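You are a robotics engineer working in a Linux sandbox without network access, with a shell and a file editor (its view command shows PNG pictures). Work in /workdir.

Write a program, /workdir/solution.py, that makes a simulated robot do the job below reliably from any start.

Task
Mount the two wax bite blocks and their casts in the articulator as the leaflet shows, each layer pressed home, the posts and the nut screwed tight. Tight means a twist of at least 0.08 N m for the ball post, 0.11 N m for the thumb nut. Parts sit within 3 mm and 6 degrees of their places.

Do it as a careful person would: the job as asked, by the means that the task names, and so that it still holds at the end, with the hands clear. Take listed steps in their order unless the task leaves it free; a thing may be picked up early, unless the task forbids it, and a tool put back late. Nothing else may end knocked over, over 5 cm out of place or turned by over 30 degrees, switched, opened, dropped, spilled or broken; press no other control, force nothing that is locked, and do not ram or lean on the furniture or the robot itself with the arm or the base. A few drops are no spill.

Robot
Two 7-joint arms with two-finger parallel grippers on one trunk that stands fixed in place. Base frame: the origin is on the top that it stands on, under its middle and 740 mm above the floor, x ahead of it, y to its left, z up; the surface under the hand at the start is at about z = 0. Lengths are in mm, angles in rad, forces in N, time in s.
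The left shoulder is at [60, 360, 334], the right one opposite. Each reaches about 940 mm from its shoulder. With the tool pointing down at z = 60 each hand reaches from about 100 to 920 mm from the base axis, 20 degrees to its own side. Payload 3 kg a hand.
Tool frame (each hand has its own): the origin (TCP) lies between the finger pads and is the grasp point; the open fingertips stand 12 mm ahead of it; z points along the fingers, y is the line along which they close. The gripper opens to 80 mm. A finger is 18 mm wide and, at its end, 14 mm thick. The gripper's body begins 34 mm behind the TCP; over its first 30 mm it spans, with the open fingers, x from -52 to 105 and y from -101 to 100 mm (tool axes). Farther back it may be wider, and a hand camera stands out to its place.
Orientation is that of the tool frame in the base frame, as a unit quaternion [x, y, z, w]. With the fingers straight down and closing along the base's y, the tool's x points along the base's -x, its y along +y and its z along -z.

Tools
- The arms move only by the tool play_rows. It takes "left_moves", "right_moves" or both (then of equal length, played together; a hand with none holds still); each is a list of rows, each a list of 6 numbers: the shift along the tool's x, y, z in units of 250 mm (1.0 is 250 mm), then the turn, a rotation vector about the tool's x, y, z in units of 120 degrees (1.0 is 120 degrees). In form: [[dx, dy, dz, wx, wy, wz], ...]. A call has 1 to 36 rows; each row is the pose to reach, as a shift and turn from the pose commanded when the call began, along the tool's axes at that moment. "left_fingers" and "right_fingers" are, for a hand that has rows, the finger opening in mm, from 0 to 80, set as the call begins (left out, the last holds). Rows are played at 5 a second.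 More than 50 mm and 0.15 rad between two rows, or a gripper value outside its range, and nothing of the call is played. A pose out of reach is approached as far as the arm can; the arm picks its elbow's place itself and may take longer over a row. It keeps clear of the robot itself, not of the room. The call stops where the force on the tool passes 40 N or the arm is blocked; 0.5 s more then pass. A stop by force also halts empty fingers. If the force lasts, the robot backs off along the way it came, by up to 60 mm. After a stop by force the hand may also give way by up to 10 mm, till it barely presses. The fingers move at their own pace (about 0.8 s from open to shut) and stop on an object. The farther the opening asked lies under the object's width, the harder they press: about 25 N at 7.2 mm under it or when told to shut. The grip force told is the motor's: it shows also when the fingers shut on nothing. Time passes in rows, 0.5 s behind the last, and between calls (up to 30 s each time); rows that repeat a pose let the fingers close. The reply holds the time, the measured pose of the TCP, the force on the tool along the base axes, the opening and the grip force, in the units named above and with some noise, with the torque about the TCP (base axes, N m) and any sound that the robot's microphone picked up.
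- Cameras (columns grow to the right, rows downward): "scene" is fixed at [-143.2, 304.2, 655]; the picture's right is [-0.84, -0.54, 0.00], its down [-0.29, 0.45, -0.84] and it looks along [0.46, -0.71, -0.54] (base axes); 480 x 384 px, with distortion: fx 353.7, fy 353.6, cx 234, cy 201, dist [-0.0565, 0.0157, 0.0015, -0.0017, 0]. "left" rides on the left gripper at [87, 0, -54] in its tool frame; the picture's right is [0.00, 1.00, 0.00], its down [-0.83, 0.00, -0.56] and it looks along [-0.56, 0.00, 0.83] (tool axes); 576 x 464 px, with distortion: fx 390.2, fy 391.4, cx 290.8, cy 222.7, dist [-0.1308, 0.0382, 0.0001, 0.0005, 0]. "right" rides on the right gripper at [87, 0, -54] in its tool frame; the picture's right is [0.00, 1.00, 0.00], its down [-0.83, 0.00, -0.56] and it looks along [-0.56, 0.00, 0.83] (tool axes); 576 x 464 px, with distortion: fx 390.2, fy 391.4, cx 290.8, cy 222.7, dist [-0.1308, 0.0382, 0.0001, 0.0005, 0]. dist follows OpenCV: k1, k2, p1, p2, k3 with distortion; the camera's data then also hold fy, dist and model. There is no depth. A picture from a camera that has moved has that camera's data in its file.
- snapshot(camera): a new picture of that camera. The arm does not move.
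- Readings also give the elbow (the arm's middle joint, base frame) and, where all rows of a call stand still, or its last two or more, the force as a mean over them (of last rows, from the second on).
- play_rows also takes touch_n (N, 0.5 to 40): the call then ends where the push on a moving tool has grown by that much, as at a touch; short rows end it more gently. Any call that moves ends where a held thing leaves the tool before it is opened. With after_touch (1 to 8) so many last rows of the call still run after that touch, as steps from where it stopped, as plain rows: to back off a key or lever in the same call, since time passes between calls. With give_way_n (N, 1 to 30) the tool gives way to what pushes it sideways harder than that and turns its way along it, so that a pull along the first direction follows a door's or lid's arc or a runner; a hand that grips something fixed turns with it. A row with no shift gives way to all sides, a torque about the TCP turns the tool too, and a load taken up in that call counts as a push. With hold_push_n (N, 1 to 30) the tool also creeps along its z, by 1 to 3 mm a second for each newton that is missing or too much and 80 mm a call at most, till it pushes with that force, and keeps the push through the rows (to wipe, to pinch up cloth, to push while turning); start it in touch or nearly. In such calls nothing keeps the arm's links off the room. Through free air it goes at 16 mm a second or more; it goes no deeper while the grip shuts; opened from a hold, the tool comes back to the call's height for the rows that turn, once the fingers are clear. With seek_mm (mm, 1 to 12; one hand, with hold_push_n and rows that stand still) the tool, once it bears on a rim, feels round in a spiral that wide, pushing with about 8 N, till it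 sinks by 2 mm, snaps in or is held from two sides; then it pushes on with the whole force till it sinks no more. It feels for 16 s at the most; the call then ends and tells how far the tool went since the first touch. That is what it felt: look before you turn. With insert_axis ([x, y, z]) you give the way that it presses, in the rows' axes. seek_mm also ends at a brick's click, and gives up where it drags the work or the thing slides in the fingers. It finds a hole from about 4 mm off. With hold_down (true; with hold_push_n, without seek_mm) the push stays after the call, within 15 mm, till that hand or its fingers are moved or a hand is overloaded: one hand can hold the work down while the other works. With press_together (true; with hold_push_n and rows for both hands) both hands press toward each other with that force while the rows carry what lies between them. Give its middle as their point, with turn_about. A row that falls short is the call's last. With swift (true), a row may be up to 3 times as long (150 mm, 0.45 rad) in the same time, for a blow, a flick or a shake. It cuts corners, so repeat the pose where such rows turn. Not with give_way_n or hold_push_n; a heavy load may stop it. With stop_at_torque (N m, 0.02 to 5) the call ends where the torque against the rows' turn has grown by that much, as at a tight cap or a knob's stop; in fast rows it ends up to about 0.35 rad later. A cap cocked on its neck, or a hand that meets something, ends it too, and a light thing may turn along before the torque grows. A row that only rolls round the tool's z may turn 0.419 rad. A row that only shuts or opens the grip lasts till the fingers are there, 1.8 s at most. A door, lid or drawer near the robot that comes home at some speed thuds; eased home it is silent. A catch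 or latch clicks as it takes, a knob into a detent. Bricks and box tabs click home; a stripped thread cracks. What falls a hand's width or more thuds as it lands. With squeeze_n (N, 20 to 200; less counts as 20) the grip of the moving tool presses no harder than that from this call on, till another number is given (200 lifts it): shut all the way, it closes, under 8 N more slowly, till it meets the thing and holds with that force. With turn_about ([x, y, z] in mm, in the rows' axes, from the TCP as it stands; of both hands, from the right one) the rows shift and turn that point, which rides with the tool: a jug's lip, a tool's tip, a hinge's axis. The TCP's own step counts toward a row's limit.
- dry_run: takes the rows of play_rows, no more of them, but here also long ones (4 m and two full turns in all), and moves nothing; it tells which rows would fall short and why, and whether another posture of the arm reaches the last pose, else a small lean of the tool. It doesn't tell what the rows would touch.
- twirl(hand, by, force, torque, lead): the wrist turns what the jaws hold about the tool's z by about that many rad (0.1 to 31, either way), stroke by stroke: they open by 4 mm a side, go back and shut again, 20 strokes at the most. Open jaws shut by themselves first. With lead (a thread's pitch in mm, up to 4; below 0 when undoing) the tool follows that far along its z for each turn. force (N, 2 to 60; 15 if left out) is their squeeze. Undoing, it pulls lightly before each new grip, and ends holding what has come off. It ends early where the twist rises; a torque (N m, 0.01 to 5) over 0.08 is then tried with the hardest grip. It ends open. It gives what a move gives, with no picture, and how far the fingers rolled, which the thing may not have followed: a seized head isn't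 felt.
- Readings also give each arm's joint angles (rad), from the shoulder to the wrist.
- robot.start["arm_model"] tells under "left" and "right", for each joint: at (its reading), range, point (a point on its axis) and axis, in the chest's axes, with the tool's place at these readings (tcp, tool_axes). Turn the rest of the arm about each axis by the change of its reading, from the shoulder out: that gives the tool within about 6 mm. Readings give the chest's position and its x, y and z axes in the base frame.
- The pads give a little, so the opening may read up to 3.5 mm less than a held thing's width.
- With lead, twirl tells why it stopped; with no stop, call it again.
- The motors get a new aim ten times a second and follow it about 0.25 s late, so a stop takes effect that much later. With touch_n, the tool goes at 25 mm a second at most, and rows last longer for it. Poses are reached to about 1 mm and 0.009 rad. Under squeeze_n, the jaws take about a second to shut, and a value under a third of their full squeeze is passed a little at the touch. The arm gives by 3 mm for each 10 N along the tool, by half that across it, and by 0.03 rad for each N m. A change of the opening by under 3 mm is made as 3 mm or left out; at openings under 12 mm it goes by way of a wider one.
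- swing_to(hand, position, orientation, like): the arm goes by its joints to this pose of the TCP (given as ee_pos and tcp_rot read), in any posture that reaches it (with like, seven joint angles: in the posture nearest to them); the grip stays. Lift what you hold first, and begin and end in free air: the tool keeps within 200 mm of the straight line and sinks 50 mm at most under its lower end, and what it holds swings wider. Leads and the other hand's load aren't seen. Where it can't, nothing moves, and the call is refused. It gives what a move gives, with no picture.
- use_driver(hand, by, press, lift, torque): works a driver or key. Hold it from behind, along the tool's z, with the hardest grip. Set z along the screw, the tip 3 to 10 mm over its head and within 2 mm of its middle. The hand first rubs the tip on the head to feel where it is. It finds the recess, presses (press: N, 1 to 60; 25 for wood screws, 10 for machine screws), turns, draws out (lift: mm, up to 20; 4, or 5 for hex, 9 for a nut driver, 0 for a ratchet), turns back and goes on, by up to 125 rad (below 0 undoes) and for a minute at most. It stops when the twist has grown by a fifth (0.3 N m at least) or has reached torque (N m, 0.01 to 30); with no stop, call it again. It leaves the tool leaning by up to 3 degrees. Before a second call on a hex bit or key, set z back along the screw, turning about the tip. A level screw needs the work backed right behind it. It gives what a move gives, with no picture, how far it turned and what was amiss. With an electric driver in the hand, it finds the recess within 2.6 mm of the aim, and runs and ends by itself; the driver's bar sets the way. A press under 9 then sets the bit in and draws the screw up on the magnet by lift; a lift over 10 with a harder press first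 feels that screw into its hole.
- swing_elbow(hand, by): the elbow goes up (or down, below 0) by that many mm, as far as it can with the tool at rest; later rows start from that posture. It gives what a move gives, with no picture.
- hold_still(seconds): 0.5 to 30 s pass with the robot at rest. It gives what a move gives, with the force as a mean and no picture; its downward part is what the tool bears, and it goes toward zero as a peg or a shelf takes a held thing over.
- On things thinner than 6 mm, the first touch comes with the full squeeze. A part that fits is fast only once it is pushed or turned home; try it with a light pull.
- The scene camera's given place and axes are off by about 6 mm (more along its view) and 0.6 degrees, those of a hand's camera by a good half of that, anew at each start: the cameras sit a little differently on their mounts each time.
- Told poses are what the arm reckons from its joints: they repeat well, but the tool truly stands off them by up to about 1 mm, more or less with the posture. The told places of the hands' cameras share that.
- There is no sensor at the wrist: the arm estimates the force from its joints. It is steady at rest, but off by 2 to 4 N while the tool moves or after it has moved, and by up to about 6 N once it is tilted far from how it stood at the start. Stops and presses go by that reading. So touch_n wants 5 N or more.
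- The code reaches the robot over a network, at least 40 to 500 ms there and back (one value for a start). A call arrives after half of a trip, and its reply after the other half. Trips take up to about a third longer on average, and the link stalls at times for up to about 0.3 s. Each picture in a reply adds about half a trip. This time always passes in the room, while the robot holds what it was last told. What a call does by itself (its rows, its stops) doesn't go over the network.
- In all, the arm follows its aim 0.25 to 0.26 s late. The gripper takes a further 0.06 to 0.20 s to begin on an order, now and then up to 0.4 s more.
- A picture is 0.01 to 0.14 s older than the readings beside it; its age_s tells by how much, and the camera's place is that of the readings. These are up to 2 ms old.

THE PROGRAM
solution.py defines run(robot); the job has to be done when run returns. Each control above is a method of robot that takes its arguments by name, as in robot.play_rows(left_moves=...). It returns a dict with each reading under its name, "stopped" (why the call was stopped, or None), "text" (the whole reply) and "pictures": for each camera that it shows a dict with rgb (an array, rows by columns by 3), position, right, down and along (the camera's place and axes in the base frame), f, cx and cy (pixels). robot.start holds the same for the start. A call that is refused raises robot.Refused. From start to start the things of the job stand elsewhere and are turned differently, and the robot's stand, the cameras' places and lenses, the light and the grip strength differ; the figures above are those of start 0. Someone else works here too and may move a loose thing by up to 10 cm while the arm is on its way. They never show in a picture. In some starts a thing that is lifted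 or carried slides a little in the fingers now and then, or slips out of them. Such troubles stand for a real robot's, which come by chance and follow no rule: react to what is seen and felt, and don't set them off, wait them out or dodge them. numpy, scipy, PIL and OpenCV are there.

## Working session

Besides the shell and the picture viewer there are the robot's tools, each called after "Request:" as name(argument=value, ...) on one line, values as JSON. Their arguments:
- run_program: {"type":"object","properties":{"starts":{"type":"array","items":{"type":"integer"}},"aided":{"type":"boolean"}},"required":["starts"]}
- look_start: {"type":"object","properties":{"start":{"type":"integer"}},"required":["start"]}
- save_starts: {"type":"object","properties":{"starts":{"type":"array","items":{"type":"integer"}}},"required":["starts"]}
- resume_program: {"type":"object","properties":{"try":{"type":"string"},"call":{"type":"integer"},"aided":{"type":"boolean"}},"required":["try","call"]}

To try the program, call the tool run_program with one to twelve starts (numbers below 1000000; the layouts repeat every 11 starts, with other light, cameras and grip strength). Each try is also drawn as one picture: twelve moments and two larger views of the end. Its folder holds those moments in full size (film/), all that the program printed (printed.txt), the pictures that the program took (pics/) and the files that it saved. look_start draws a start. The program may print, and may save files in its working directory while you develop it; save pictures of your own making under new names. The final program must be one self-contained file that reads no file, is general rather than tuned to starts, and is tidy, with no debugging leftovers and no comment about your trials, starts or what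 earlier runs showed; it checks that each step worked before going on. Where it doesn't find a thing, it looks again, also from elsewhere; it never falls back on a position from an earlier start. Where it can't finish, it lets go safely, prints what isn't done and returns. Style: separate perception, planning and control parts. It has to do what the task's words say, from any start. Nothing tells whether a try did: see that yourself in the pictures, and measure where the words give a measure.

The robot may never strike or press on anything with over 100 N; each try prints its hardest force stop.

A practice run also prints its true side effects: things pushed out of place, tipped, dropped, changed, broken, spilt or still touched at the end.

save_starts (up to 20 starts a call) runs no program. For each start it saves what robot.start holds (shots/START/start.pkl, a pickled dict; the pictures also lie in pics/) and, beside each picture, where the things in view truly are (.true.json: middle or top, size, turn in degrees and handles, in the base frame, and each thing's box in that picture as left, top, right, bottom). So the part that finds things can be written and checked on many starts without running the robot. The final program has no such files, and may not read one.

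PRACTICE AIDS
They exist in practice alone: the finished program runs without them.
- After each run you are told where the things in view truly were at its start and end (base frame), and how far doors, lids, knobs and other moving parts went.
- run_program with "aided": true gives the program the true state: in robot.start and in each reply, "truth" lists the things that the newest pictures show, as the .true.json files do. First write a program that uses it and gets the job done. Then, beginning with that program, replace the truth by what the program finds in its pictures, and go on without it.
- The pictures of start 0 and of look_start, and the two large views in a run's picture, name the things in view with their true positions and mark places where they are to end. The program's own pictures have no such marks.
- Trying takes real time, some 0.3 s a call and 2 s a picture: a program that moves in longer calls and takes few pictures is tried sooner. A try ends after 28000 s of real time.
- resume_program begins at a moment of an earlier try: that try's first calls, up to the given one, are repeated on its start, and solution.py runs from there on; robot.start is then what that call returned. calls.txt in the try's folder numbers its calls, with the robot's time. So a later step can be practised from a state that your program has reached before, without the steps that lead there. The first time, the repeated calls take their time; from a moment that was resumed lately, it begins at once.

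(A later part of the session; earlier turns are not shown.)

```bash
cd /workdir; cat src/40_planning.py
```

```text
# ----------------------------------------------------------------------------------------------
# Planning: postures, clearance, routes and the choice of a grip
# ----------------------------------------------------------------------------------------------

class Chain:
    """Kinematics of one arm. The methods work on many postures at once."""

    SWIVELS = (0.0, 0.5, -0.5, 1.0, -1.0)

    def __init__(self, start, side):
        model = start["arm_model"][side]
        chest = pose_of(start["chest position"], np.array(start["chest axes"]).T)
        self.rest, self.limits = np.array(model["at"]), np.array(model["range"])
        self.points, self.axes = apply(chest, model["point"]), unit(np.array(model["axis"]) @ chest[:3, :3].T)
        self.tool = chest @ pose_of(model["tcp"], Rotation.from_matrix(np.array(model["tool_axes"]).T).as_matrix())
        self.shoulder = self.points[1]
        ahead = self.forward([0, 0, 0, 2, 0, 1.1, 0])[0][0, :3, 3] - self.shoulder
        self.facing = np.arctan2(ahead[1], ahead[0])

    def forward(self, joints):
        """Tool poses, and a point on and the direction of each joint's axis."""
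        change = np.atleast_2d(joints) - self.rest
        frame, points, axes = np.tile(np.eye(4), (len(change), 1, 1)), [], []
        for point, axis, angles in zip(self.points, self.axes, change.T):
            points.append(frame[:, :3, :3] @ point + frame[:, :3, 3])
            axes.append(frame[:, :3, :3] @ axis)
            link = np.tile(np.eye(4), (len(change), 1, 1))
            link[:, :3, :3] = Rotation.from_rotvec(np.outer(angles, axis)).as_matrix()
            link[:, :3, 3] = point - link[:, :3, :3] @ point
            frame = frame @ link
        return frame @ self.tool, np.stack(points, 1), np.stack(axes, 1)

    def solve(self, tools, joints):
        """Postures near the given ones, with the third joint kept, and the strain of each (infinite if unsolved)."""
        tools, joints = np.reshape(tools, (-1, 4, 4)), np.array(joints, float, ndmin=2)
        low, high = self.limits[:, 0] + 0.02, self.limits[:, 1] - 0.02
        for _ in range(22):
            reached, points, axes = self.forward(joints)
            twist = Rotation.from_matrix(tools[:, :3, :3] @ reached[:, :3, :3].transpose(0, 2, 1)).as_rotvec()
            error = np.c_[(tools - reached)[:, :3, 3] / 300, twist]
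            if np.abs(error).max() < 1e-4:
                break
            slopes = np.dstack([np.cross(axes, reached[:, None, :3, 3] - points) / 300, axes])
            slopes[:, 2] = 0
            normal = slopes.transpose(0, 2, 1) @ slopes + 1e-3 * np.eye(6)
            step = (slopes @ np.linalg.solve(normal, error[..., None]))[..., 0]
            joints = np.clip(joints + step / np.maximum(1, 2.5 * np.abs(step).max(1, keepdims=True)), low, high)
        return joints, np.where(np.abs(error).max(1) < 1e-3, self.strain(joints), np.inf)

    def strain(self, joints):
        """Cost of being near a joint's limit, near full stretch or twisted."""
        slack = np.minimum(joints - self.limits[:, 0], self.limits[:, 1] - joints)
        slack[:, 3] = np.minimum(slack[:, 3], (joints[:, 3] - 0.5) / 2)
        cramp = np.maximum(0, 1 - slack / (0.3, 0.3, 0.3, 0.2, 0.3, 0.3, 0.4))
        return 3 * (cramp ** 2).sum(1) + np.abs(joints[:, 2]) + 0.2 * np.abs(joints[:, 4])

    def postures(self, *stages):
        """For each tool pose of the first stage, the easiest posture from which the later stages are in reach."""
        stages = [np.repeat(np.reshape(stage, (-1, 4, 4)), len(self.SWIVELS), 0) for stage in stages]
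        tools = stages[0]
        wrists = tools[:, :3, 3] - 200 * tools[:, :3, 2] - self.shoulder
        joints = np.tile([0, 0, 0, 2.2, 0, 0.95, 0], (len(tools), 1))
        joints[:, 2] = np.tile(self.SWIVELS, len(tools) // len(self.SWIVELS))
        joints[:, 0] = (np.arctan2(wrists[:, 1], wrists[:, 0]) - self.facing) * np.sign(self.axes[0, 2]) - joints[:, 2]
        guess, _, axes = self.forward(joints)
        roll = np.arctan2((np.cross(guess[:, :3, 1], tools[:, :3, 1]) * axes[:, 6]).sum(1),
                          (guess[:, :3, 1] * tools[:, :3, 1]).sum(1))
        middle = self.limits[6].mean()
        joints[:, 6] = middle + np.radians(wrap(np.degrees(roll - middle)))
        joints, strain = self.solve(tools, joints)
        later = joints.copy()
        for stage in stages[1:]:
            fit = np.isfinite(strain)
            if fit.any():
                later[fit], more = self.solve(stage[fit], later[fit])
                strain[fit] = np.maximum(strain[fit], more)
        strain = strain.reshape(-1, len(self.SWIVELS))
        best = strain.argmin(1) + np.arange(len(strain)) * len(self.SWIVELS)
        return joints[best], strain.min(1)

    def column(self):
        """Balls (x, y, z, radius) that fill the room which the robot keeps free round this arm's pedestal."""
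        return np.c_[np.linspace(self.shoulder * (1, 1, 0), self.shoulder, 12), np.full(12, 96)]

    def links(self, joints):
        """Balls that fill the shoulder and upper arm, and balls that fill the forearm and wrist."""
        tool, (_, shoulder, bend, elbow, _, wrist, hand), axes = (item[0] for item in self.forward(joints))
        upper = np.vstack([np.linspace(shoulder - 60 * axes[1], shoulder + 60 * axes[1], 3), np.linspace(shoulder, bend, 6)])
        lower = np.vstack([np.linspace(elbow, wrist, 7), wrist + 45 * axes[5], wrist - 45 * axes[5],
                           hand - 85 * tool[:3, 2], hand - 125 * tool[:3, 2]])
        return np.c_[upper, np.full(len(upper), 60)], np.c_[lower, np.full(len(lower), 50)]


def box_gap(boxes, pose, balls):
    """Smallest distance, up to ROOMY, between (low, high) boxes in a frame and (x, y, z, radius) balls."""
    local, reach = apply(inverse(pose), balls[:, :3]), balls[:, 3:] + ROOMY
    near = ((local > boxes[:, 0].min(0) - reach) & (local < boxes[:, 1].max(0) + reach)).all(1)
    beyond = np.maximum(boxes[:, 0] - local[near, None], local[near, None] - boxes[:, 1])
    gaps = np.linalg.norm(np.maximum(beyond, 0), axis=2) + np.minimum(beyond.max(2), 0)
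    return float((gaps - balls[near, 3:]).min(initial=ROOMY))


def ball_gap(first, second):
    return float((cdist(first[:, :3], second[:, :3]) - first[:, 3:] - second[:, 3]).min(initial=np.inf))


def lowest(boxes, pose):
    return float((boxes * pose[2, :3]).min(1).sum(1).min() + pose[2, 3])


def crowding(gap):
    return np.where(gap > TIGHT, 5 * np.maximum(0, 1 - gap / ROOMY) ** 2, np.inf)


class Space:
    """What one arm has to keep clear of. Friends are things whose place is well known and that the fingers may touch."""

    def __init__(self, chain, partner, partner_joints, fixtures, things, friends=()):
        self.chain = chain
        balls = {part: placed_balls(part.mesh, pose) for part, pose in things.items()}
        self.friends = joined(balls[part] for part in balls if part in friends)
        self.strangers = joined([fixtures, *(balls[part] for part in balls if part not in friends)])
        self.room = joined([self.friends, self.strangers])
        other_arm = joined(partner.links(partner_joints)) + (0, 0, 0, 20)
        self.columns = joined([chain.column() - (0, 0, 0, 6), partner.column()])
        self.body = joined([self.columns, other_arm])
        self.tall = joined([self.room[self.room[:, 2] + self.room[:, 3] > 50], other_arm])

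    def hand_gap(self, tool, opening):
        known = min(lowest(HAND_BOXES, tool), box_gap(HAND_BOXES, tool, self.friends), box_gap(HAND_BOXES, tool, self.body))
        return min(max(known, 2 * known - TIGHT), box_gap(HAND_BOXES, tool, self.strangers),
                   2 * box_gap(finger_boxes(opening), tool, self.strangers))

    def arm_gap(self, joints):
        upper, lower = self.chain.links(joints)
        return min(ball_gap(np.vstack([upper, lower]), self.tall), ball_gap(lower[-5:], self.columns) + 15,
                   lower[:, 2].min() - 50)

    def way_gap(self, joints, opening, load):
        """The room round arm, hand and load; load is None or (mesh, its pose in the tool)."""
        tool = self.chain.forward(joints)[0][0]
        shapes = [(np.vstack([HAND_BOXES, finger_boxes(opening)]), tool)]
        if load:
            shapes.append((np.array([(load[0].points.min(0), load[0].points.max(0))]), tool @ load[1]))
        return min(self.arm_gap(joints) + 8, *(min(lowest(*shape), box_gap(*shape, self.room), box_gap(*shape, self.body) + 16)
                                               for shape in shapes))

    def stances(self, tools, opening, rise):
        """Cost (infinite if impossible) of working at each tool pose, and the posture so much above it."""
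        tools, gaps = np.reshape(tools, (-1, 4, 4)), []
        for tool in tools:
            gap = self.hand_gap(tool, opening)
            for z in np.linspace(rise, 0, 2 + int(rise / 40), endpoint=False) if gap > TIGHT else ():
                gap = min(gap, self.hand_gap(shift(z=z) @ tool, opening))
            gaps.append(gap)
        gaps, costs, joints = np.array(gaps), np.full(len(tools), np.inf), np.zeros((len(tools), 7))
        clear = gaps > TIGHT
        if clear.any():
            joints[clear], costs[clear] = self.chain.postures(*(shift(z=z) @ tools[clear] for z in (rise, rise / 2, 0)))
            reached = np.flatnonzero(np.isfinite(costs))
            for index, low in zip(reached, self.chain.solve(tools[reached], joints[reached])[0] if len(reached) else ()):
                gaps[index] = min(gaps[index], self.arm_gap(joints[index]), self.arm_gap(low))
        return costs + crowding(gaps), joints

    def way_up(self, joints, height, opening, load):
        """A posture with the tool at this height or above that is reached in a straight line, or None."""
        tool = self.chain.forward(joints)[0][0]
        if tool[2, 3] > height - 10:
            return joints
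        outward = np.r_[unit(tool[:2, 3] - self.chain.shoulder[:2]), 0]
        sideways, least = np.cross((0, 0, 1), outward), min(self.way_gap(joints, opening, load) - 2, 10)
        for out, side in ((0, 0), (30, 0), (-30, 0), (0, 30), (0, -30), (60, 0), (-60, 0), (120, 0), (-120, 0)):
            top = shift(*out * outward + side * sideways) @ at_height(tool, height)
            tools = [between(tool, top, share) for share in np.linspace(0, 1, int(distance(tool, top) / 15) + 2)[1:]]
            found, strain = self.chain.solve(tools, np.tile(joints, (len(tools), 1)))
            if np.isfinite(strain).all() and all(self.way_gap(posture, opening, load) > least for posture in found):
                return found[-1]
        return None

    def route(self, start, goal, opening, load=None):
        """Two postures: rise from the start to the first, swing to the second and sink to the goal. None if there is no way."""
        best, room = None, 12.0
        for height in (0, 110, 150, 200, 260, 330, 420):
            ends = [self.way_up(joints, height, opening, load) for joints in (start, goal)]
            if ends[0] is not None and ends[1] is not None:
                steps = np.linspace(*ends, int(np.abs(ends[1] - ends[0]).max() / 0.04) + 3)
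                gap = min(self.way_gap(joints, opening, load) for joints in steps)
                if gap > room:
                    best, room = ends, gap
            if room > ROOMY - 3:
                break
        return best


@dataclass(frozen=True)
class Hold:
    """One way for one hand to hold a part."""
    side: str
    grip: Grip
    yaw: float
    tilt: float
    roll: float = 0.0

    @property
    def pose(self):
        return self.grip.pose(self.yaw, self.tilt, self.roll)

    @property
    def cost(self):
        return self.grip.cost + abs(self.tilt) / 50 + abs(self.roll) / 5


@dataclass
class Move:
    """Take a part in one hold and bring it to the goal in the other; they differ in yaw only for round parts."""
    part: Part
    cost: float = np.inf
    take: Hold = None
    put: Hold = None
    goal: np.ndarray = None


def cheapest(part, moves):
    return min(moves, key=lambda move: move.cost, default=Move(part))


class Planner:
    """Chooses holds, resting places and a place for the base. Things are given as {part: pose}."""

    TILTS = (0, -7, -14, -20, -26, 10, 18, 26, 33, 40, 47)
    EASY = 4.0

    def __init__(self, chains, bench):
        self.chains, self.bench, self.banned = chains, bench, set()
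        self.parks = {side: chain.postures(shift(300, chain.shoulder[1], 620) @ DOWN)[0][0] for side, chain in chains.items()}

    def space(self, side, things, friends=()):
        """The space of one arm while the other is parked."""
        other = next(name for name in self.chains if name != side)
        return Space(self.chains[side], self.chains[other], self.parks[other], self.bench.fixtures, things, friends)

    @contextlib.contextmanager
    def trying(self, part, hold):
        """If the arm turns out to be blocked in this hold, neither it nor one much like it is chosen again."""
        try:
            yield
        except Blocked:
            self.banned |= {(part, replace(hold, yaw=(hold.yaw + step) % 360)) for step in (-10, 0, 10)}
            raise

    def holds(self, part, grips, rolls=(0,)):
        holds = (Hold(side, grip, yaw % 360, tilt, roll) for side in self.chains for grip in grips for yaw in grip.turns
                 for tilt in self.TILTS for roll in rolls if not (grip.aside and abs(tilt) < 18))
        return [hold for hold in holds if (part, hold) not in self.banned]

    def rate(self, holds, pose, things, friends, rise):
        """Costs of those holds that are possible on a part at this pose."""
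        costs, spaces = {}, {side: self.space(side, things, friends) for side in {hold.side for hold in holds}}
        for (side, grip), group in itertools.groupby(holds, lambda hold: (hold.side, hold.grip)):
            group = list(group)
            found = spaces[side].stances([pose @ hold.pose for hold in group], grip.opening, rise)[0]
            costs.update({hold: cost for hold, cost in zip(group, found) if np.isfinite(cost)})
        return costs

    def takes(self, part, things, holds=None):
        holds = holds or self.holds(part, part.grips, part.rolls)
        costs = self.rate(holds, things[part], things, [part, *(before(part) if on_articulator(part, things) else ())], HOVER)
        return {hold: cost + hold.cost for hold, cost in costs.items()}

    def puts(self, part, things):
        """Costs of the holds with which the part can be brought to its seat."""
        holds = self.holds(part, [grip for grip in part.grips if not grip.rough], part.rolls)
        return self.rate(holds, seat_of(part, things), without(things, part), before(part), approach_height(part))

    def turning(self, part, things):
        """The easiest upright hold on a screw that stands on its stud, and the stroke for which there is room; or None."""
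        holds = [hold for hold in self.holds(part, part.grips) if not hold.tilt]
        costs = self.rate(holds, seat_of(part, things), without(things, part), before(part), HOVER)
        strokes = {(hold, stroke): 60 / stroke + max(costs.get(replace(hold, yaw=(hold.yaw - step) % 360), np.inf)
                                                     for step in range(0, stroke + 1, 10))
                   for hold in costs for stroke in (30, 60, 90)}
        return min((way for way in strokes if np.isfinite(strokes[way])), key=strokes.get, default=None)

    def push(self, part, things):
        """The easiest way to set the fingertips on top of a layer, or None."""
        costs = self.rate(self.holds(part, [part.push]), things[part], things, [part, *before(part)], HOVER)
        return min(costs, key=lambda hold: costs[hold] + hold.cost, default=None)

    @staticmethod
    def pair(part, takes, puts, goal):
        """The cheapest move that these takes and puts allow."""
        def key(hold):
            return replace(hold, yaw=0) if part.round else hold
        best = {key(hold): hold for hold in sorted(puts, key=puts.get, reverse=True)}
        return cheapest(part, (Move(part, cost + puts[best[key(hold)]], hold, best[key(hold)], goal)
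                               for hold, cost in takes.items() if key(hold) in best))

    def relay(self, part, things, later):
        """A move to a free spot from where the part is easy to mount when the things stand as they will later."""
        takes, puts, best = self.takes(part, things), self.puts(part, later), Move(part)
        if not takes or not puts or part.kind in RACK_HOLES:
            return best
        firsts, seconds = varied(takes, 5), varied({hold: cost + hold.cost for hold, cost in puts.items()}, 5)
        least = takes[firsts[0]]
        if part.round:
            firsts, seconds = ([replace(hold, yaw=(hold.yaw + step) % 360) for hold in holds for step in range(0, 360, 60)]
                               for holds in (firsts, seconds))
        for tried, spot in enumerate(self.bench.free_spots(part, things, later)):
            onward = self.pair(part, self.takes(part, {**later, part: spot}, seconds), puts, spot).cost
            if onward + least < best.cost:
                move = self.pair(part, takes, self.rate(firsts, spot, {**things, part: spot}, [part], HOVER), spot)
                best = cheapest(part, [best, replace(move, cost=move.cost + onward)])
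            if best.cost < least + 0.5 + tried / 8:
                break
        return best

    def unblock(self, part, things):
        """A move that takes away a loose neighbour which keeps the hand from the part."""
        neighbours = [other for other in LEAFLET[LEAFLET.index(part) + 1:] if distance(things[other], things[part]) < 170]
        for other in sorted(neighbours, key=lambda other: distance(things[other], things[part])):
            if self.takes(part, without(things, other)):
                move = self.relay(other, things, assembled(other, things))
                if move.take:
                    return move
        return Move(part)

    def set_free(self, part, things):
        """A move that takes away a later part which mounting this one would shut in."""
        after = {**things, part: seat_of(part, things)}
        for other in LEAFLET[LEAFLET.index(part) + 1:]:
            if other.round or distance(things[other], things[BASE]) > 200:
                continue
            then = min(self.takes(other, after).values(), default=np.inf)
            if then > self.EASY - 1 and min(self.takes(other, things).values(), default=np.inf) < then - 1:
                move = self.relay(other, things, assembled(other, things))
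                if move.take:
                    return move
        return Move(part)

    def towards_mounting(self, part, things):
        """The next move: of the part to its seat, or of any part to a spot where that makes things easier."""
        early = self.set_free(part, things)
        if early.take:
            return early
        move = self.pair(part, self.takes(part, things), self.puts(part, things), seat_of(part, things))
        if move.cost > self.EASY:
            detour = self.relay(part, things, things)
            move = detour if detour.cost + 1.0 < move.cost else move
        return move if move.take else self.unblock(part, things)

    def screwing_strain(self, bases):
        """For each pose of the base, how hard it is to hold its screws from straight above."""
        tools = np.array([[[base @ part.seat @ part.grips[0].pose(yaw, 0) for yaw in ALONG]
                           for part in LEAFLET if part.torque] for base in bases])
        strains = [chain.postures(above(tools, HOVER), tools)[1].reshape(tools.shape[:3]) for chain in self.chains.values()]
        return np.min(strains, (0, 3)).sum(1)

    def towards_room(self, things):
        """If the base stands too near an arm for screwing: a drag of it, or a move of what lies in the way of that."""
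        base = things[BASE]
        if self.screwing_strain([base])[0] < 2:
            return Move(BASE)
        goals = [base @ shift(x, y) @ turn("z", yaw) for x in range(-30, 31, 10) for y in range(40, 141, 20) for yaw in (-10, 0, 10)]
        others = {part: placed_balls(part.mesh, pose) for part, pose in without(things, BASE).items()}
        fixtures, ways = self.bench.fixtures[np.linalg.norm(self.bench.fixtures[:, :3] - base[:3, 3], axis=1) < 330], []
        for goal, strain in zip(goals, self.screwing_strain(goals)):
            swept = joined(placed_balls(BASE.mesh, between(base, goal, share))[::3] for share in (0.25, 0.5, 0.75, 1))
            if np.isfinite(strain) and ball_gap(swept, fixtures) > 50:
                gaps = {part: ball_gap(swept, balls) for part, balls in others.items()}
                tight = sum(2.0 if gap < 10 else float(crowding(gap)) for gap in gaps.values())
                ways.append((strain + tight + distance(base, goal) / 200, goal, [part for part in gaps if gaps[part] < 10]))
        for _, goal, blockers in sorted(ways, key=lambda way: way[0])[:8]:
            moved = {**things, BASE: goal}
            move = (self.relay(blockers[0], things, assembled(blockers[0], moved)) if blockers else
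                    self.pair(BASE, self.takes(BASE, things), self.takes(BASE, moved), goal))
            if move.take:
                return move
        return Move(BASE)


def varied(costs, count):
    """The cheapest holds, one of each hand, grip and direction."""
    best = {(hold.side, hold.grip, hold.yaw // 45): hold for hold in sorted(costs, key=costs.get, reverse=True)}
    return sorted(best.values(), key=costs.get)[:count]


def approach_height(part):
    """From how high above its seat a part has to come straight down."""
    return part.lead_in + 30


TIGHT, ROOMY, HOVER = 3.0, 24.0, 50.0
```

```bash
cd /workdir; cat src/30_vision.py src/35_survey.py
```

```text
# ----------------------------------------------------------------------------------------------
# Perception, part 1: pictures, and the fit of a mesh to the edges in them
# ----------------------------------------------------------------------------------------------

CAMERA_MOUNT = pose_of((87.0, 0.0, -54.0), Rotation.from_matrix(
    [[0, -0.8266, -0.5628], [1, 0, 0], [0, -0.5628, 0.8266]]).as_matrix())


class View:
    """A picture with its camera. The correction is the camera's true pose in its told frame; the opening is that
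    of the fingers which show in it."""

    def __init__(self, picture, correction, opening):
        axes = np.array([picture["right"], picture["down"], picture["along"]], float).T
        told = pose_of(picture["position"], Rotation.from_matrix(axes).as_matrix())
        self.camera = told @ correction
        self.tool = told @ inverse(CAMERA_MOUNT)
        self.opening = opening
        self.rgb = np.asarray(picture["rgb"])[..., :3].astype(np.float32)
        self.focal = np.array([picture["f"], picture.get("fy", picture["f"])], float)
        self.centre = np.array([picture["cx"], picture["cy"]], float)
        self.lens = np.array(picture.get("dist", np.zeros(5)), float)
        self.size = np.array(self.rgb.shape[1::-1])
        self.tones = cv2.GaussianBlur(np.sqrt(self.rgb + 8) * 20, (0, 0), 0.6)

    def project(self, points):
        local = apply(inverse(self.camera), points)
        x, y = np.moveaxis(np.clip(local[..., :2] / np.maximum(local[..., 2:], 1.0), -1.5, 1.5), -1, 0)
        k1, k2, p1, p2, k3 = self.lens
        r2 = x * x + y * y
        radial = 1 + r2 * (k1 + r2 * (k2 + r2 * k3))
        bent = np.stack([x * radial + 2 * p1 * x * y + p2 * (r2 + 2 * x * x),
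                         y * radial + 2 * p2 * x * y + p1 * (r2 + 2 * y * y)], -1)
        return bent * self.focal + self.centre

    def rays(self, pixels):
        matrix = np.array([[self.focal[0], 0, self.centre[0]], [0, self.focal[1], self.centre[1]], [0, 0, 1]])
        flat = cv2.undistortPoints(np.asarray(pixels, float).reshape(-1, 1, 2), matrix, self.lens)[:, 0]
        return unit(np.c_[flat, np.ones(len(flat))] @ self.camera[:3, :3].T)

    def on_plane(self, pixels, z):
        rays, origin = self.rays(pixels), self.camera[:3, 3]
        return origin + rays * ((z - origin[2]) / np.minimum(rays[:, 2:], -1e-3))

    def inside(self, pixels, margin=3):
        return ((pixels >= margin) & (pixels <= self.size - 1 - margin)).all(-1)

    def hidden(self, points, bodies):
        """Which points have one of the (mesh, pose) bodies between them and the camera."""
        origin = self.camera[:3, 3]
        rays = (points - origin).astype(np.float32)
        limit = 1 + 0.6 / np.linalg.norm(rays, axis=1, keepdims=True)
        hidden = np.zeros(len(points), bool)
        for mesh, pose in bodies:
            corners = (apply(pose, mesh.points) - origin)[mesh.faces]
            corners = corners[np.linalg.det(corners) < -1e-3]
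            a, b, c = (rays @ row.T for row in np.linalg.inv(corners).astype(np.float32).transpose(2, 0, 1))
            hidden |= ((np.minimum(np.minimum(a, b), c) > 0) & (a + b + c > limit)).any(1)
        return hidden


def sample(image, pixels):
    pixels = pixels.astype(np.float32)
    return cv2.remap(image, pixels[..., 0], pixels[..., 1], cv2.INTER_LINEAR, borderMode=cv2.BORDER_REPLICATE)


@dataclass
class Outline:
    """Points on the edges of a mesh that a view should show."""
    edges: np.ndarray
    shares: np.ndarray
    points: np.ndarray
    pixels: np.ndarray
    normals: np.ndarray


def outline(view, mesh, pose, others=(), spacing=4.0):
    eye = apply(inverse(pose), view.camera[:3, 3])
    facing = (((eye - mesh.points[mesh.faces[:, 0]]) * mesh.normals).sum(1) > 0)[mesh.edge_faces]
    edges = mesh.edges[(facing[:, 0] != facing[:, 1]) | (mesh.creases & facing.all(1))]
    ends = view.project(apply(pose, mesh.points))[edges]
    lengths = np.linalg.norm(ends[:, 1] - ends[:, 0], axis=1)
    reached = np.cumsum(lengths)
    spacing = min(spacing, reached[-1] / 24)
    marks = np.arange(spacing / 2, reached[-1], spacing)
    index = np.searchsorted(reached, marks)
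    edges, shares = edges[index], (1 - (reached[index] - marks) / lengths[index])[:, None]
    first, second = mesh.points[edges].transpose(1, 0, 2)
    points = first + shares * (second - first)
    pixels = view.project(apply(pose, points))
    along = unit(view.project(apply(pose, points + unit(second - first) * 0.2)) - pixels)
    keep = view.inside(pixels, 4)
    keep[keep] = ~view.hidden(apply(pose, points[keep]), [(mesh, pose), *others])
    return Outline(edges[keep], shares[keep], points[keep], pixels[keep], along[keep, ::-1] * (1, -1))


def edge_profiles(view, pixels, normals, reach):
    """Strength of the edge across each normal, at whole pixel offsets from -reach to reach."""
    across = pixels[:, None] + normals[:, None] * np.arange(-reach - 1, reach + 2)[:, None]
    along = (normals[:, ::-1] * (1, -1))[:, None]
    tones = sum(sample(view.tones, across + along * step) for step in (-1.5, 0, 1.5)) / 3
    slope = (tones[:, 2:] - tones[:, :-2]) / 2
    grey = slope.mean(-1, keepdims=True)
    strength = np.sqrt(grey[..., 0] ** 2 + 3 * ((slope - grey) ** 2).mean(-1))
    return strength * view.inside(across[:, 1:-1], 1)


def edge_peaks(profiles):
    """Offsets, to a fraction of a pixel, and weights (0 to 1) of the edges in the profiles."""
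    left, middle, right = profiles[:, :-2], profiles[:, 1:-1], profiles[:, 2:]
    peak = (middle > left) & (middle >= right)
    fraction = np.where(peak, (left - right) / np.minimum(2 * (left - 2 * middle + right), -1e-6), 0)
    offsets = np.arange(middle.shape[1]) - middle.shape[1] // 2 + fraction
    nearby = maximum_filter1d(middle, 7, axis=1)
    return offsets, peak * middle ** 2 / (middle ** 2 + 9) * middle / np.maximum(nearby, 1e-6)


def nudge(step):
    """Pose of a small step: three shifts, then three turns in degrees."""
    return pose_of(step[:3], spin(np.radians(step[3:])))


@dataclass
class Fit:
    pose: np.ndarray
    support: float = 0.0
    count: int = 0
    spread: np.ndarray = field(default_factory=lambda: np.full(6, np.inf))


def fit_edges(scenes, pose, doubt, frame=None, search=True):
    """Move a mesh from a guessed pose onto the edges of the pictures.

    A scene is (view, mesh, bodies that may hide it). Doubt is the standard deviation of the guess for
    three shifts and three turns in the given frame, by default the mesh's own.
    """
    frame = pose if frame is None else frame
    local, doubt = inverse(frame) @ pose, np.maximum(np.asarray(doubt, float), 1e-4)

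    def measure(step, reach, spacing):
        moved, slopes, profiles = frame @ nudge(step) @ local, [], []
        for view, mesh, others in scenes:
            line = outline(view, mesh, moved, others, spacing)
            if len(line.points):
                poses = [frame @ nudge(step + 0.01 * way) @ local for way in np.eye(6)]
                moves = np.stack([view.project(apply(p, line.points)) - line.pixels for p in poses], 1) / 0.01
                slopes.append((moves * line.normals[:, None]).sum(-1) * doubt)
                span = reach or int(np.clip(2.5 * np.linalg.norm(slopes[-1], axis=1).max(), 8, 60))
                profiles.append(edge_profiles(view, line.pixels, line.normals, span))
        if sum(map(len, slopes)) < 12:
            return None, None
        width = max(profile.shape[1] for profile in profiles)
        return np.vstack(slopes), np.vstack([np.pad(p, ((0, 0), ((width - p.shape[1]) // 2,) * 2)) for p in profiles])

    step = np.zeros(6)
    for stage, widths in enumerate(((3.0, 2.0, 1.5), (1.5, 1.0, 1.0), (1.0, 0.8, 0.8))):
        if stage == 0 and search:
            slopes, profiles = measure(step, None, 6.0)
            if slopes is None:
                return Fit(pose)
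            step = doubt * search_edges(slopes, edge_peaks(profiles)[1])
        slopes, profiles = measure(step, 9, 3.0)
        if slopes is None:
            return Fit(pose)
        change, support, covariance = settle_edges(slopes, *edge_peaks(profiles), step / doubt, widths)
        step = step + doubt * change
    return Fit(frame @ nudge(step) @ local, support, len(slopes), doubt * np.sqrt(np.diag(covariance)))


def search_edges(slopes, weights):
    """The step, in units of doubt, that brings most outline points onto edges; found by a narrowing random search."""
    random, middle, rows = np.random.default_rng(0), weights.shape[1] // 2, np.arange(len(weights))
    best, sway = np.zeros((1, 6)), np.median(np.linalg.norm(slopes, axis=1))
    for scale, tries in ((1.2, 4000), (0.35, 60), (0.12, 60), (0.05, 60)):
        blur = float(np.clip(0.3 * scale * sway, 1.0, 4.0))
        merit = np.minimum(gaussian_filter1d(weights ** 2, blur, axis=1, mode="constant") * blur * 2.5, 1.0)
        steps = np.vstack([best, (best[:, None] + scale * random.standard_normal((len(best), tries, 6))).reshape(-1, 6)])
        columns = np.clip(np.rint(steps @ slopes.T).astype(int) + middle, 0, 2 * middle)
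        score = merit[rows, columns].mean(1) - 0.004 * (steps ** 2).sum(1)
        best = steps[np.argsort(-score)[:30]]
    return best[0]


def settle_edges(slopes, offsets, weights, start, widths):
    """Least squares with soft matches between outline points and edges, in units of doubt."""
    change = np.zeros(6)
    for width in np.repeat(widths, 3):
        match = weights * np.exp(-0.5 * ((offsets - (slopes @ change)[:, None]) / width) ** 2)
        found = match.sum(1)
        target = (match * offsets).sum(1) / np.maximum(found, 1e-9)
        trust = found / (found + 0.25) / max(1.0, len(slopes) / 60) / (0.6 * width) ** 2
        normal = slopes.T @ (slopes * trust[:, None]) + np.eye(6)
        change = np.linalg.solve(normal, slopes.T @ (trust * target) - start)
    near = np.abs(offsets - (slopes @ change)[:, None]) < 1.5
    return change, float((weights * near).max(1).mean()), np.linalg.inv(normal)


# ----------------------------------------------------------------------------------------------
# Perception, part 3: what stands where
# ----------------------------------------------------------------------------------------------

TRUNK = np.c_[np.linspace((-30, 0, 0), (-90, 0, 500), 12), np.full(12, 65)]
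LEAFLET_LEAN, LEAFLET_HEIGHT = 30.0, 270.0


def best_fit(fits):
    return max(fits, key=lambda fit: fit.support)


def camera_correction(views):
    """How a hand camera truly sits on its mount, told from where the finger pads show in pictures from one pose."""
    tool, camera = views[0].tool, views[0].camera
    scenes = [(view, finger_mesh(view.opening, (FINGER_PAD,)), []) for view in views]
    offsets = itertools.product((-5, 0, 5), (-9, -3, 3, 9), (-10, 0, 10))
    guesses = [camera @ shift(*offset) @ inverse(camera) @ tool for offset in offsets]
    fit = best_fit(fit_edges(scenes, guess, (2, 2, 4, 0.05, 0.05, 0.05), frame=camera) for guess in guesses)
    fit = fit_edges(scenes, fit.pose, (3, 3, 5, 0.25, 0.25, 0.3), frame=camera, search=False)
    return replace(fit, pose=inverse(CAMERA_MOUNT) @ inverse(fit.pose) @ camera)


def fit_widening(scenes, guess, doubt, frame=None):
    """Fit near the guess, and farther from it if that finds clearly more edges."""
    near, far = (fit_edges(scenes, guess, np.multiply(doubt, scale), frame) for scale in (1, 3))
    if far.support > near.support + 0.05:
        return best_fit([near, fit_edges(scenes, far.pose, doubt, frame)])
    return near


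def measure_held(view, part, in_hand):
    """The pose of a held part in the tool frame."""
    fit = fit_widening([(view, part.mesh, [own_fingers(view)])], view.tool @ in_hand, (2, 1, 1, 2.5, 2, 2), view.tool)
    if fit.support < 0.33:
        raise Setback(f"the {part.name} does not sit in the fingers as it was taken")
    return inverse(view.tool) @ fit.pose


def standing_doubt(part, reach):
    """How far a part that stands on the bench or in the rack may be off a guess."""
    lean = {"post": 0.5, "incisal pin": 2.5}.get(part.kind, 0.1)
    return reach, reach, 0.5, lean, lean, 0 if part.round else 1.5 * reach


def union_mesh(parts):
    return Mesh(*[apply(part.seat, loft) for part in parts for loft in part.mesh.lofts])


def room_map(free, balls):
    """For each cell of the grid, how far it is to a cell that is not free or lies under a ball."""
    free = free.astype(np.uint8)
    for row, column, radius in np.rint(np.c_[balls[:, :2] - GRID[0, 0], balls[:, 3] + 1] / CELL).astype(int).tolist():
        cv2.circle(free, (column, row), radius, 0, -1)
    return cv2.distanceTransform(free, cv2.DIST_L2, 5) * CELL


def in_map(cells, points):
    index = np.clip(np.rint((points - GRID[0, 0]) / CELL).astype(int), 0, np.subtract(cells.shape, 1))
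    return cells[index[..., 0], index[..., 1]]


class Bench:
    """The poses of the parts, balls (x, y, z, radius) that fill everything else, and the cells of bare mat."""

    def __init__(self, pedestals):
        self.pedestals = pedestals
        self.things, self.fixtures, self.bare = {}, TRUNK, np.zeros(GRID.shape[:2], bool)

    # From above

    def survey(self, overview, mounted):
        """Find the articulator with its mounted parts, the loose parts, and what else is in the way."""
        built, loose = [BASE, *mounted], [part for part in LEAFLET if part not in mounted]
        base = self.find_stand(overview, BASE, union_mesh(built))
        found = {part: base @ part.seat for part in built}
        if any(part.kind in RACK_HOLES for part in loose):
            found[RACK] = self.find_stand(overview, RACK, RACK.mesh)
        hiders = [(part.mesh, pose) for part, pose in found.items()]
        finds = [(match + overview_fit.support, part, overview_fit.pose) for part in loose
                 for match, guess in self.guesses(overview, part, found)
                 for overview_fit in [overview.fit(part.mesh, guess, standing_doubt(part, 3), hiders)]]
        for merit, part, pose in sorted(finds, key=lambda find: -find[0]):
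            if merit > 1.22 and part not in found and all(distance(pose, found.get(other, NOWHERE)) > 15 for other in loose):
                found[part] = self.by_keys(overview, part, pose)
        missing = [part.name for part in loose if part not in found]
        if missing:
            raise NotFound(f"not found: the {' and the '.join(missing)}")
        self.things.update(found)
        self.map_room(overview.mat([(part.mesh, pose) for part, pose in self.things.items()]))

    def find_stand(self, overview, part, mesh):
        guesses = [pose for _, pose in overview.guesses(part.kind)] + ([self.things[part]] if part in self.things else [])
        fit = best_fit([Fit(NOWHERE), *(overview.fit(mesh, guess, standing_doubt(part, 3)) for guess in guesses)])
        if fit.support < 0.5:
            raise NotFound(f"not found: the {part.name}")
        return fit.pose

    def guesses(self, overview, part, found):
        """The (match, pose) pairs that are worth a fit: by hue and shape or in the rack, and where it was left."""
        if part.kind in RACK_HOLES:
            guesses = [(0.65, found[RACK] @ shift(0, y, 6)) for y in RACK_HOLES[part.kind]]
        else:
            guesses = overview.guesses(part.kind)
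        if part in self.things and on_articulator(part, self.things):
            guesses.append((0.75, found[BASE] @ inverse(self.things[BASE]) @ self.things[part]))
        return guesses

    @staticmethod
    def by_keys(overview, part, pose):
        """A plate looks the same when turned half round, but for its keys."""
        if part.kind not in KEY_MARKS:
            return pose
        ways = [overview.fit(part.mesh, pose @ turn("z", yaw), standing_doubt(part, 3)).pose for yaw in (0, 180)]
        return max(ways, key=lambda way: overview.fit(KEY_MARKS[part.kind], way, (0.7, 0.7, 0.3, 0.1, 0.1, 2)).support)

    def map_room(self, mat):
        """The leaflet leans back from the far end of the mat. Other things are taken to be low near the articulator
        and tall away from it."""
        base, (x, y) = self.things[BASE][:2, 3], GRID.transpose(2, 0, 1)
        self.bare = mat > 0.5
        foot = np.median((x * self.bare).max(0)[np.abs(y[0] - base[1]) < 180])
        along, z = (side.ravel() for side in np.meshgrid(np.arange(-700, 700, 15), np.arange(0, LEAFLET_HEIGHT, 12)))
        leaflet = np.c_[foot + 11 + z * np.tan(np.radians(LEAFLET_LEAN)), along, z, np.full(len(z), 10)]
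        taken = cv2.morphologyEx((mat < 0.5).astype(np.uint8), cv2.MORPH_OPEN, disc(2))
        cells = GRID[::6, ::6][taken[::6, ::6] > 0]
        cells = cells[(cells[:, 0] < foot - 10) & (cdist(cells, self.pedestals[:, :2]).min(1) > 100)]
        heights = np.clip(1.5 * (np.linalg.norm(cells - base, axis=1) - 350), 30, 240)
        tops = np.c_[cells, heights - 9, np.full(len(cells), 9)]
        self.fixtures = joined([TRUNK, leaflet, tops, tops[heights > 100] * (1, 1, 0.55, 1)])

    def free_spots(self, part, *layouts):
        """Poses on the mat in which the part has most room in all of these layouts, the best first."""
        balls = joined([self.pedestals, self.fixtures, *(placed_balls(other.mesh, pose) for things in layouts
                                                         for other, pose in without(things, part).items())])
        balls = balls[balls[:, 2] < 200]
        to_any, to_tall = room_map(self.bare, balls), room_map(np.ones_like(self.bare), balls[balls[:, 2] + balls[:, 3] > 55])
        spots = GRID[::5, ::5][to_any[::5, ::5] > 10]
        spots, found = spots[np.linalg.norm(spots - self.things[BASE][:2, 3], axis=1) < 400], []
        for yaw in (0,) if part.round else yaw_of(self.things[part]) + np.arange(0, 360, 45):
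            room = in_map(to_any, spots[:, None] + placed_balls(part.mesh, turn("z", yaw))[:, :2]).min(1)
            merit = np.where(room > 8, np.minimum(room, 30) + np.minimum(in_map(to_tall, spots), 125) / 2, 0)
            for rank in range(6):
                if merit.max(initial=0) > 0:
                    spot = spots[merit.argmax()]
                    found.append((rank, -merit.max(), shift(*spot) @ turn("z", yaw)))
                    merit[np.linalg.norm(spots - spot, axis=1) < 45] = 0
        return [pose for *_, pose in sorted(found, key=lambda item: item[:2])]

    # From close by

    def hiders(self, view, part):
        return [own_fingers(view), *((other.mesh, pose) for other, pose in without(self.things, part).items()
                                     if distance(pose, self.things[part]) < 200)]

    def locate(self, view, part, doubt=None):
        fit = fit_widening([(view, part.mesh, self.hiders(view, part))], self.things[part], doubt or standing_doubt(part, 2.5))
        if fit.support < 0.4:
            raise Setback(f"the {part.name} is not where it was")
        self.things[part] = fit.pose
        return fit.pose

    def locate_articulator(self, view, part):
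        """Measure the base together with what has been mounted on it before this part."""
        scene = (view, union_mesh(before(part)), [own_fingers(view), (part.mesh, self.things[part])])
        fit = fit_edges([scene], self.things[BASE], (2, 2, 0.7, 0.1, 0.1, 1))
        if fit.support < 0.36:
            raise Setback("the articulator is not where it was")
        self.things.update({other: fit.pose @ other.seat for other in before(part)})

    def off_seat(self, view, part):
        """The pose of a part that has been put on the articulator, in the frame of its seat."""
        self.locate_articulator(view, part)
        seen = self.locate(view, part, (1, 1, 2, 1, 1, 0 if part.round else 2))
        return inverse(seat_of(part, self.things)) @ seen
```

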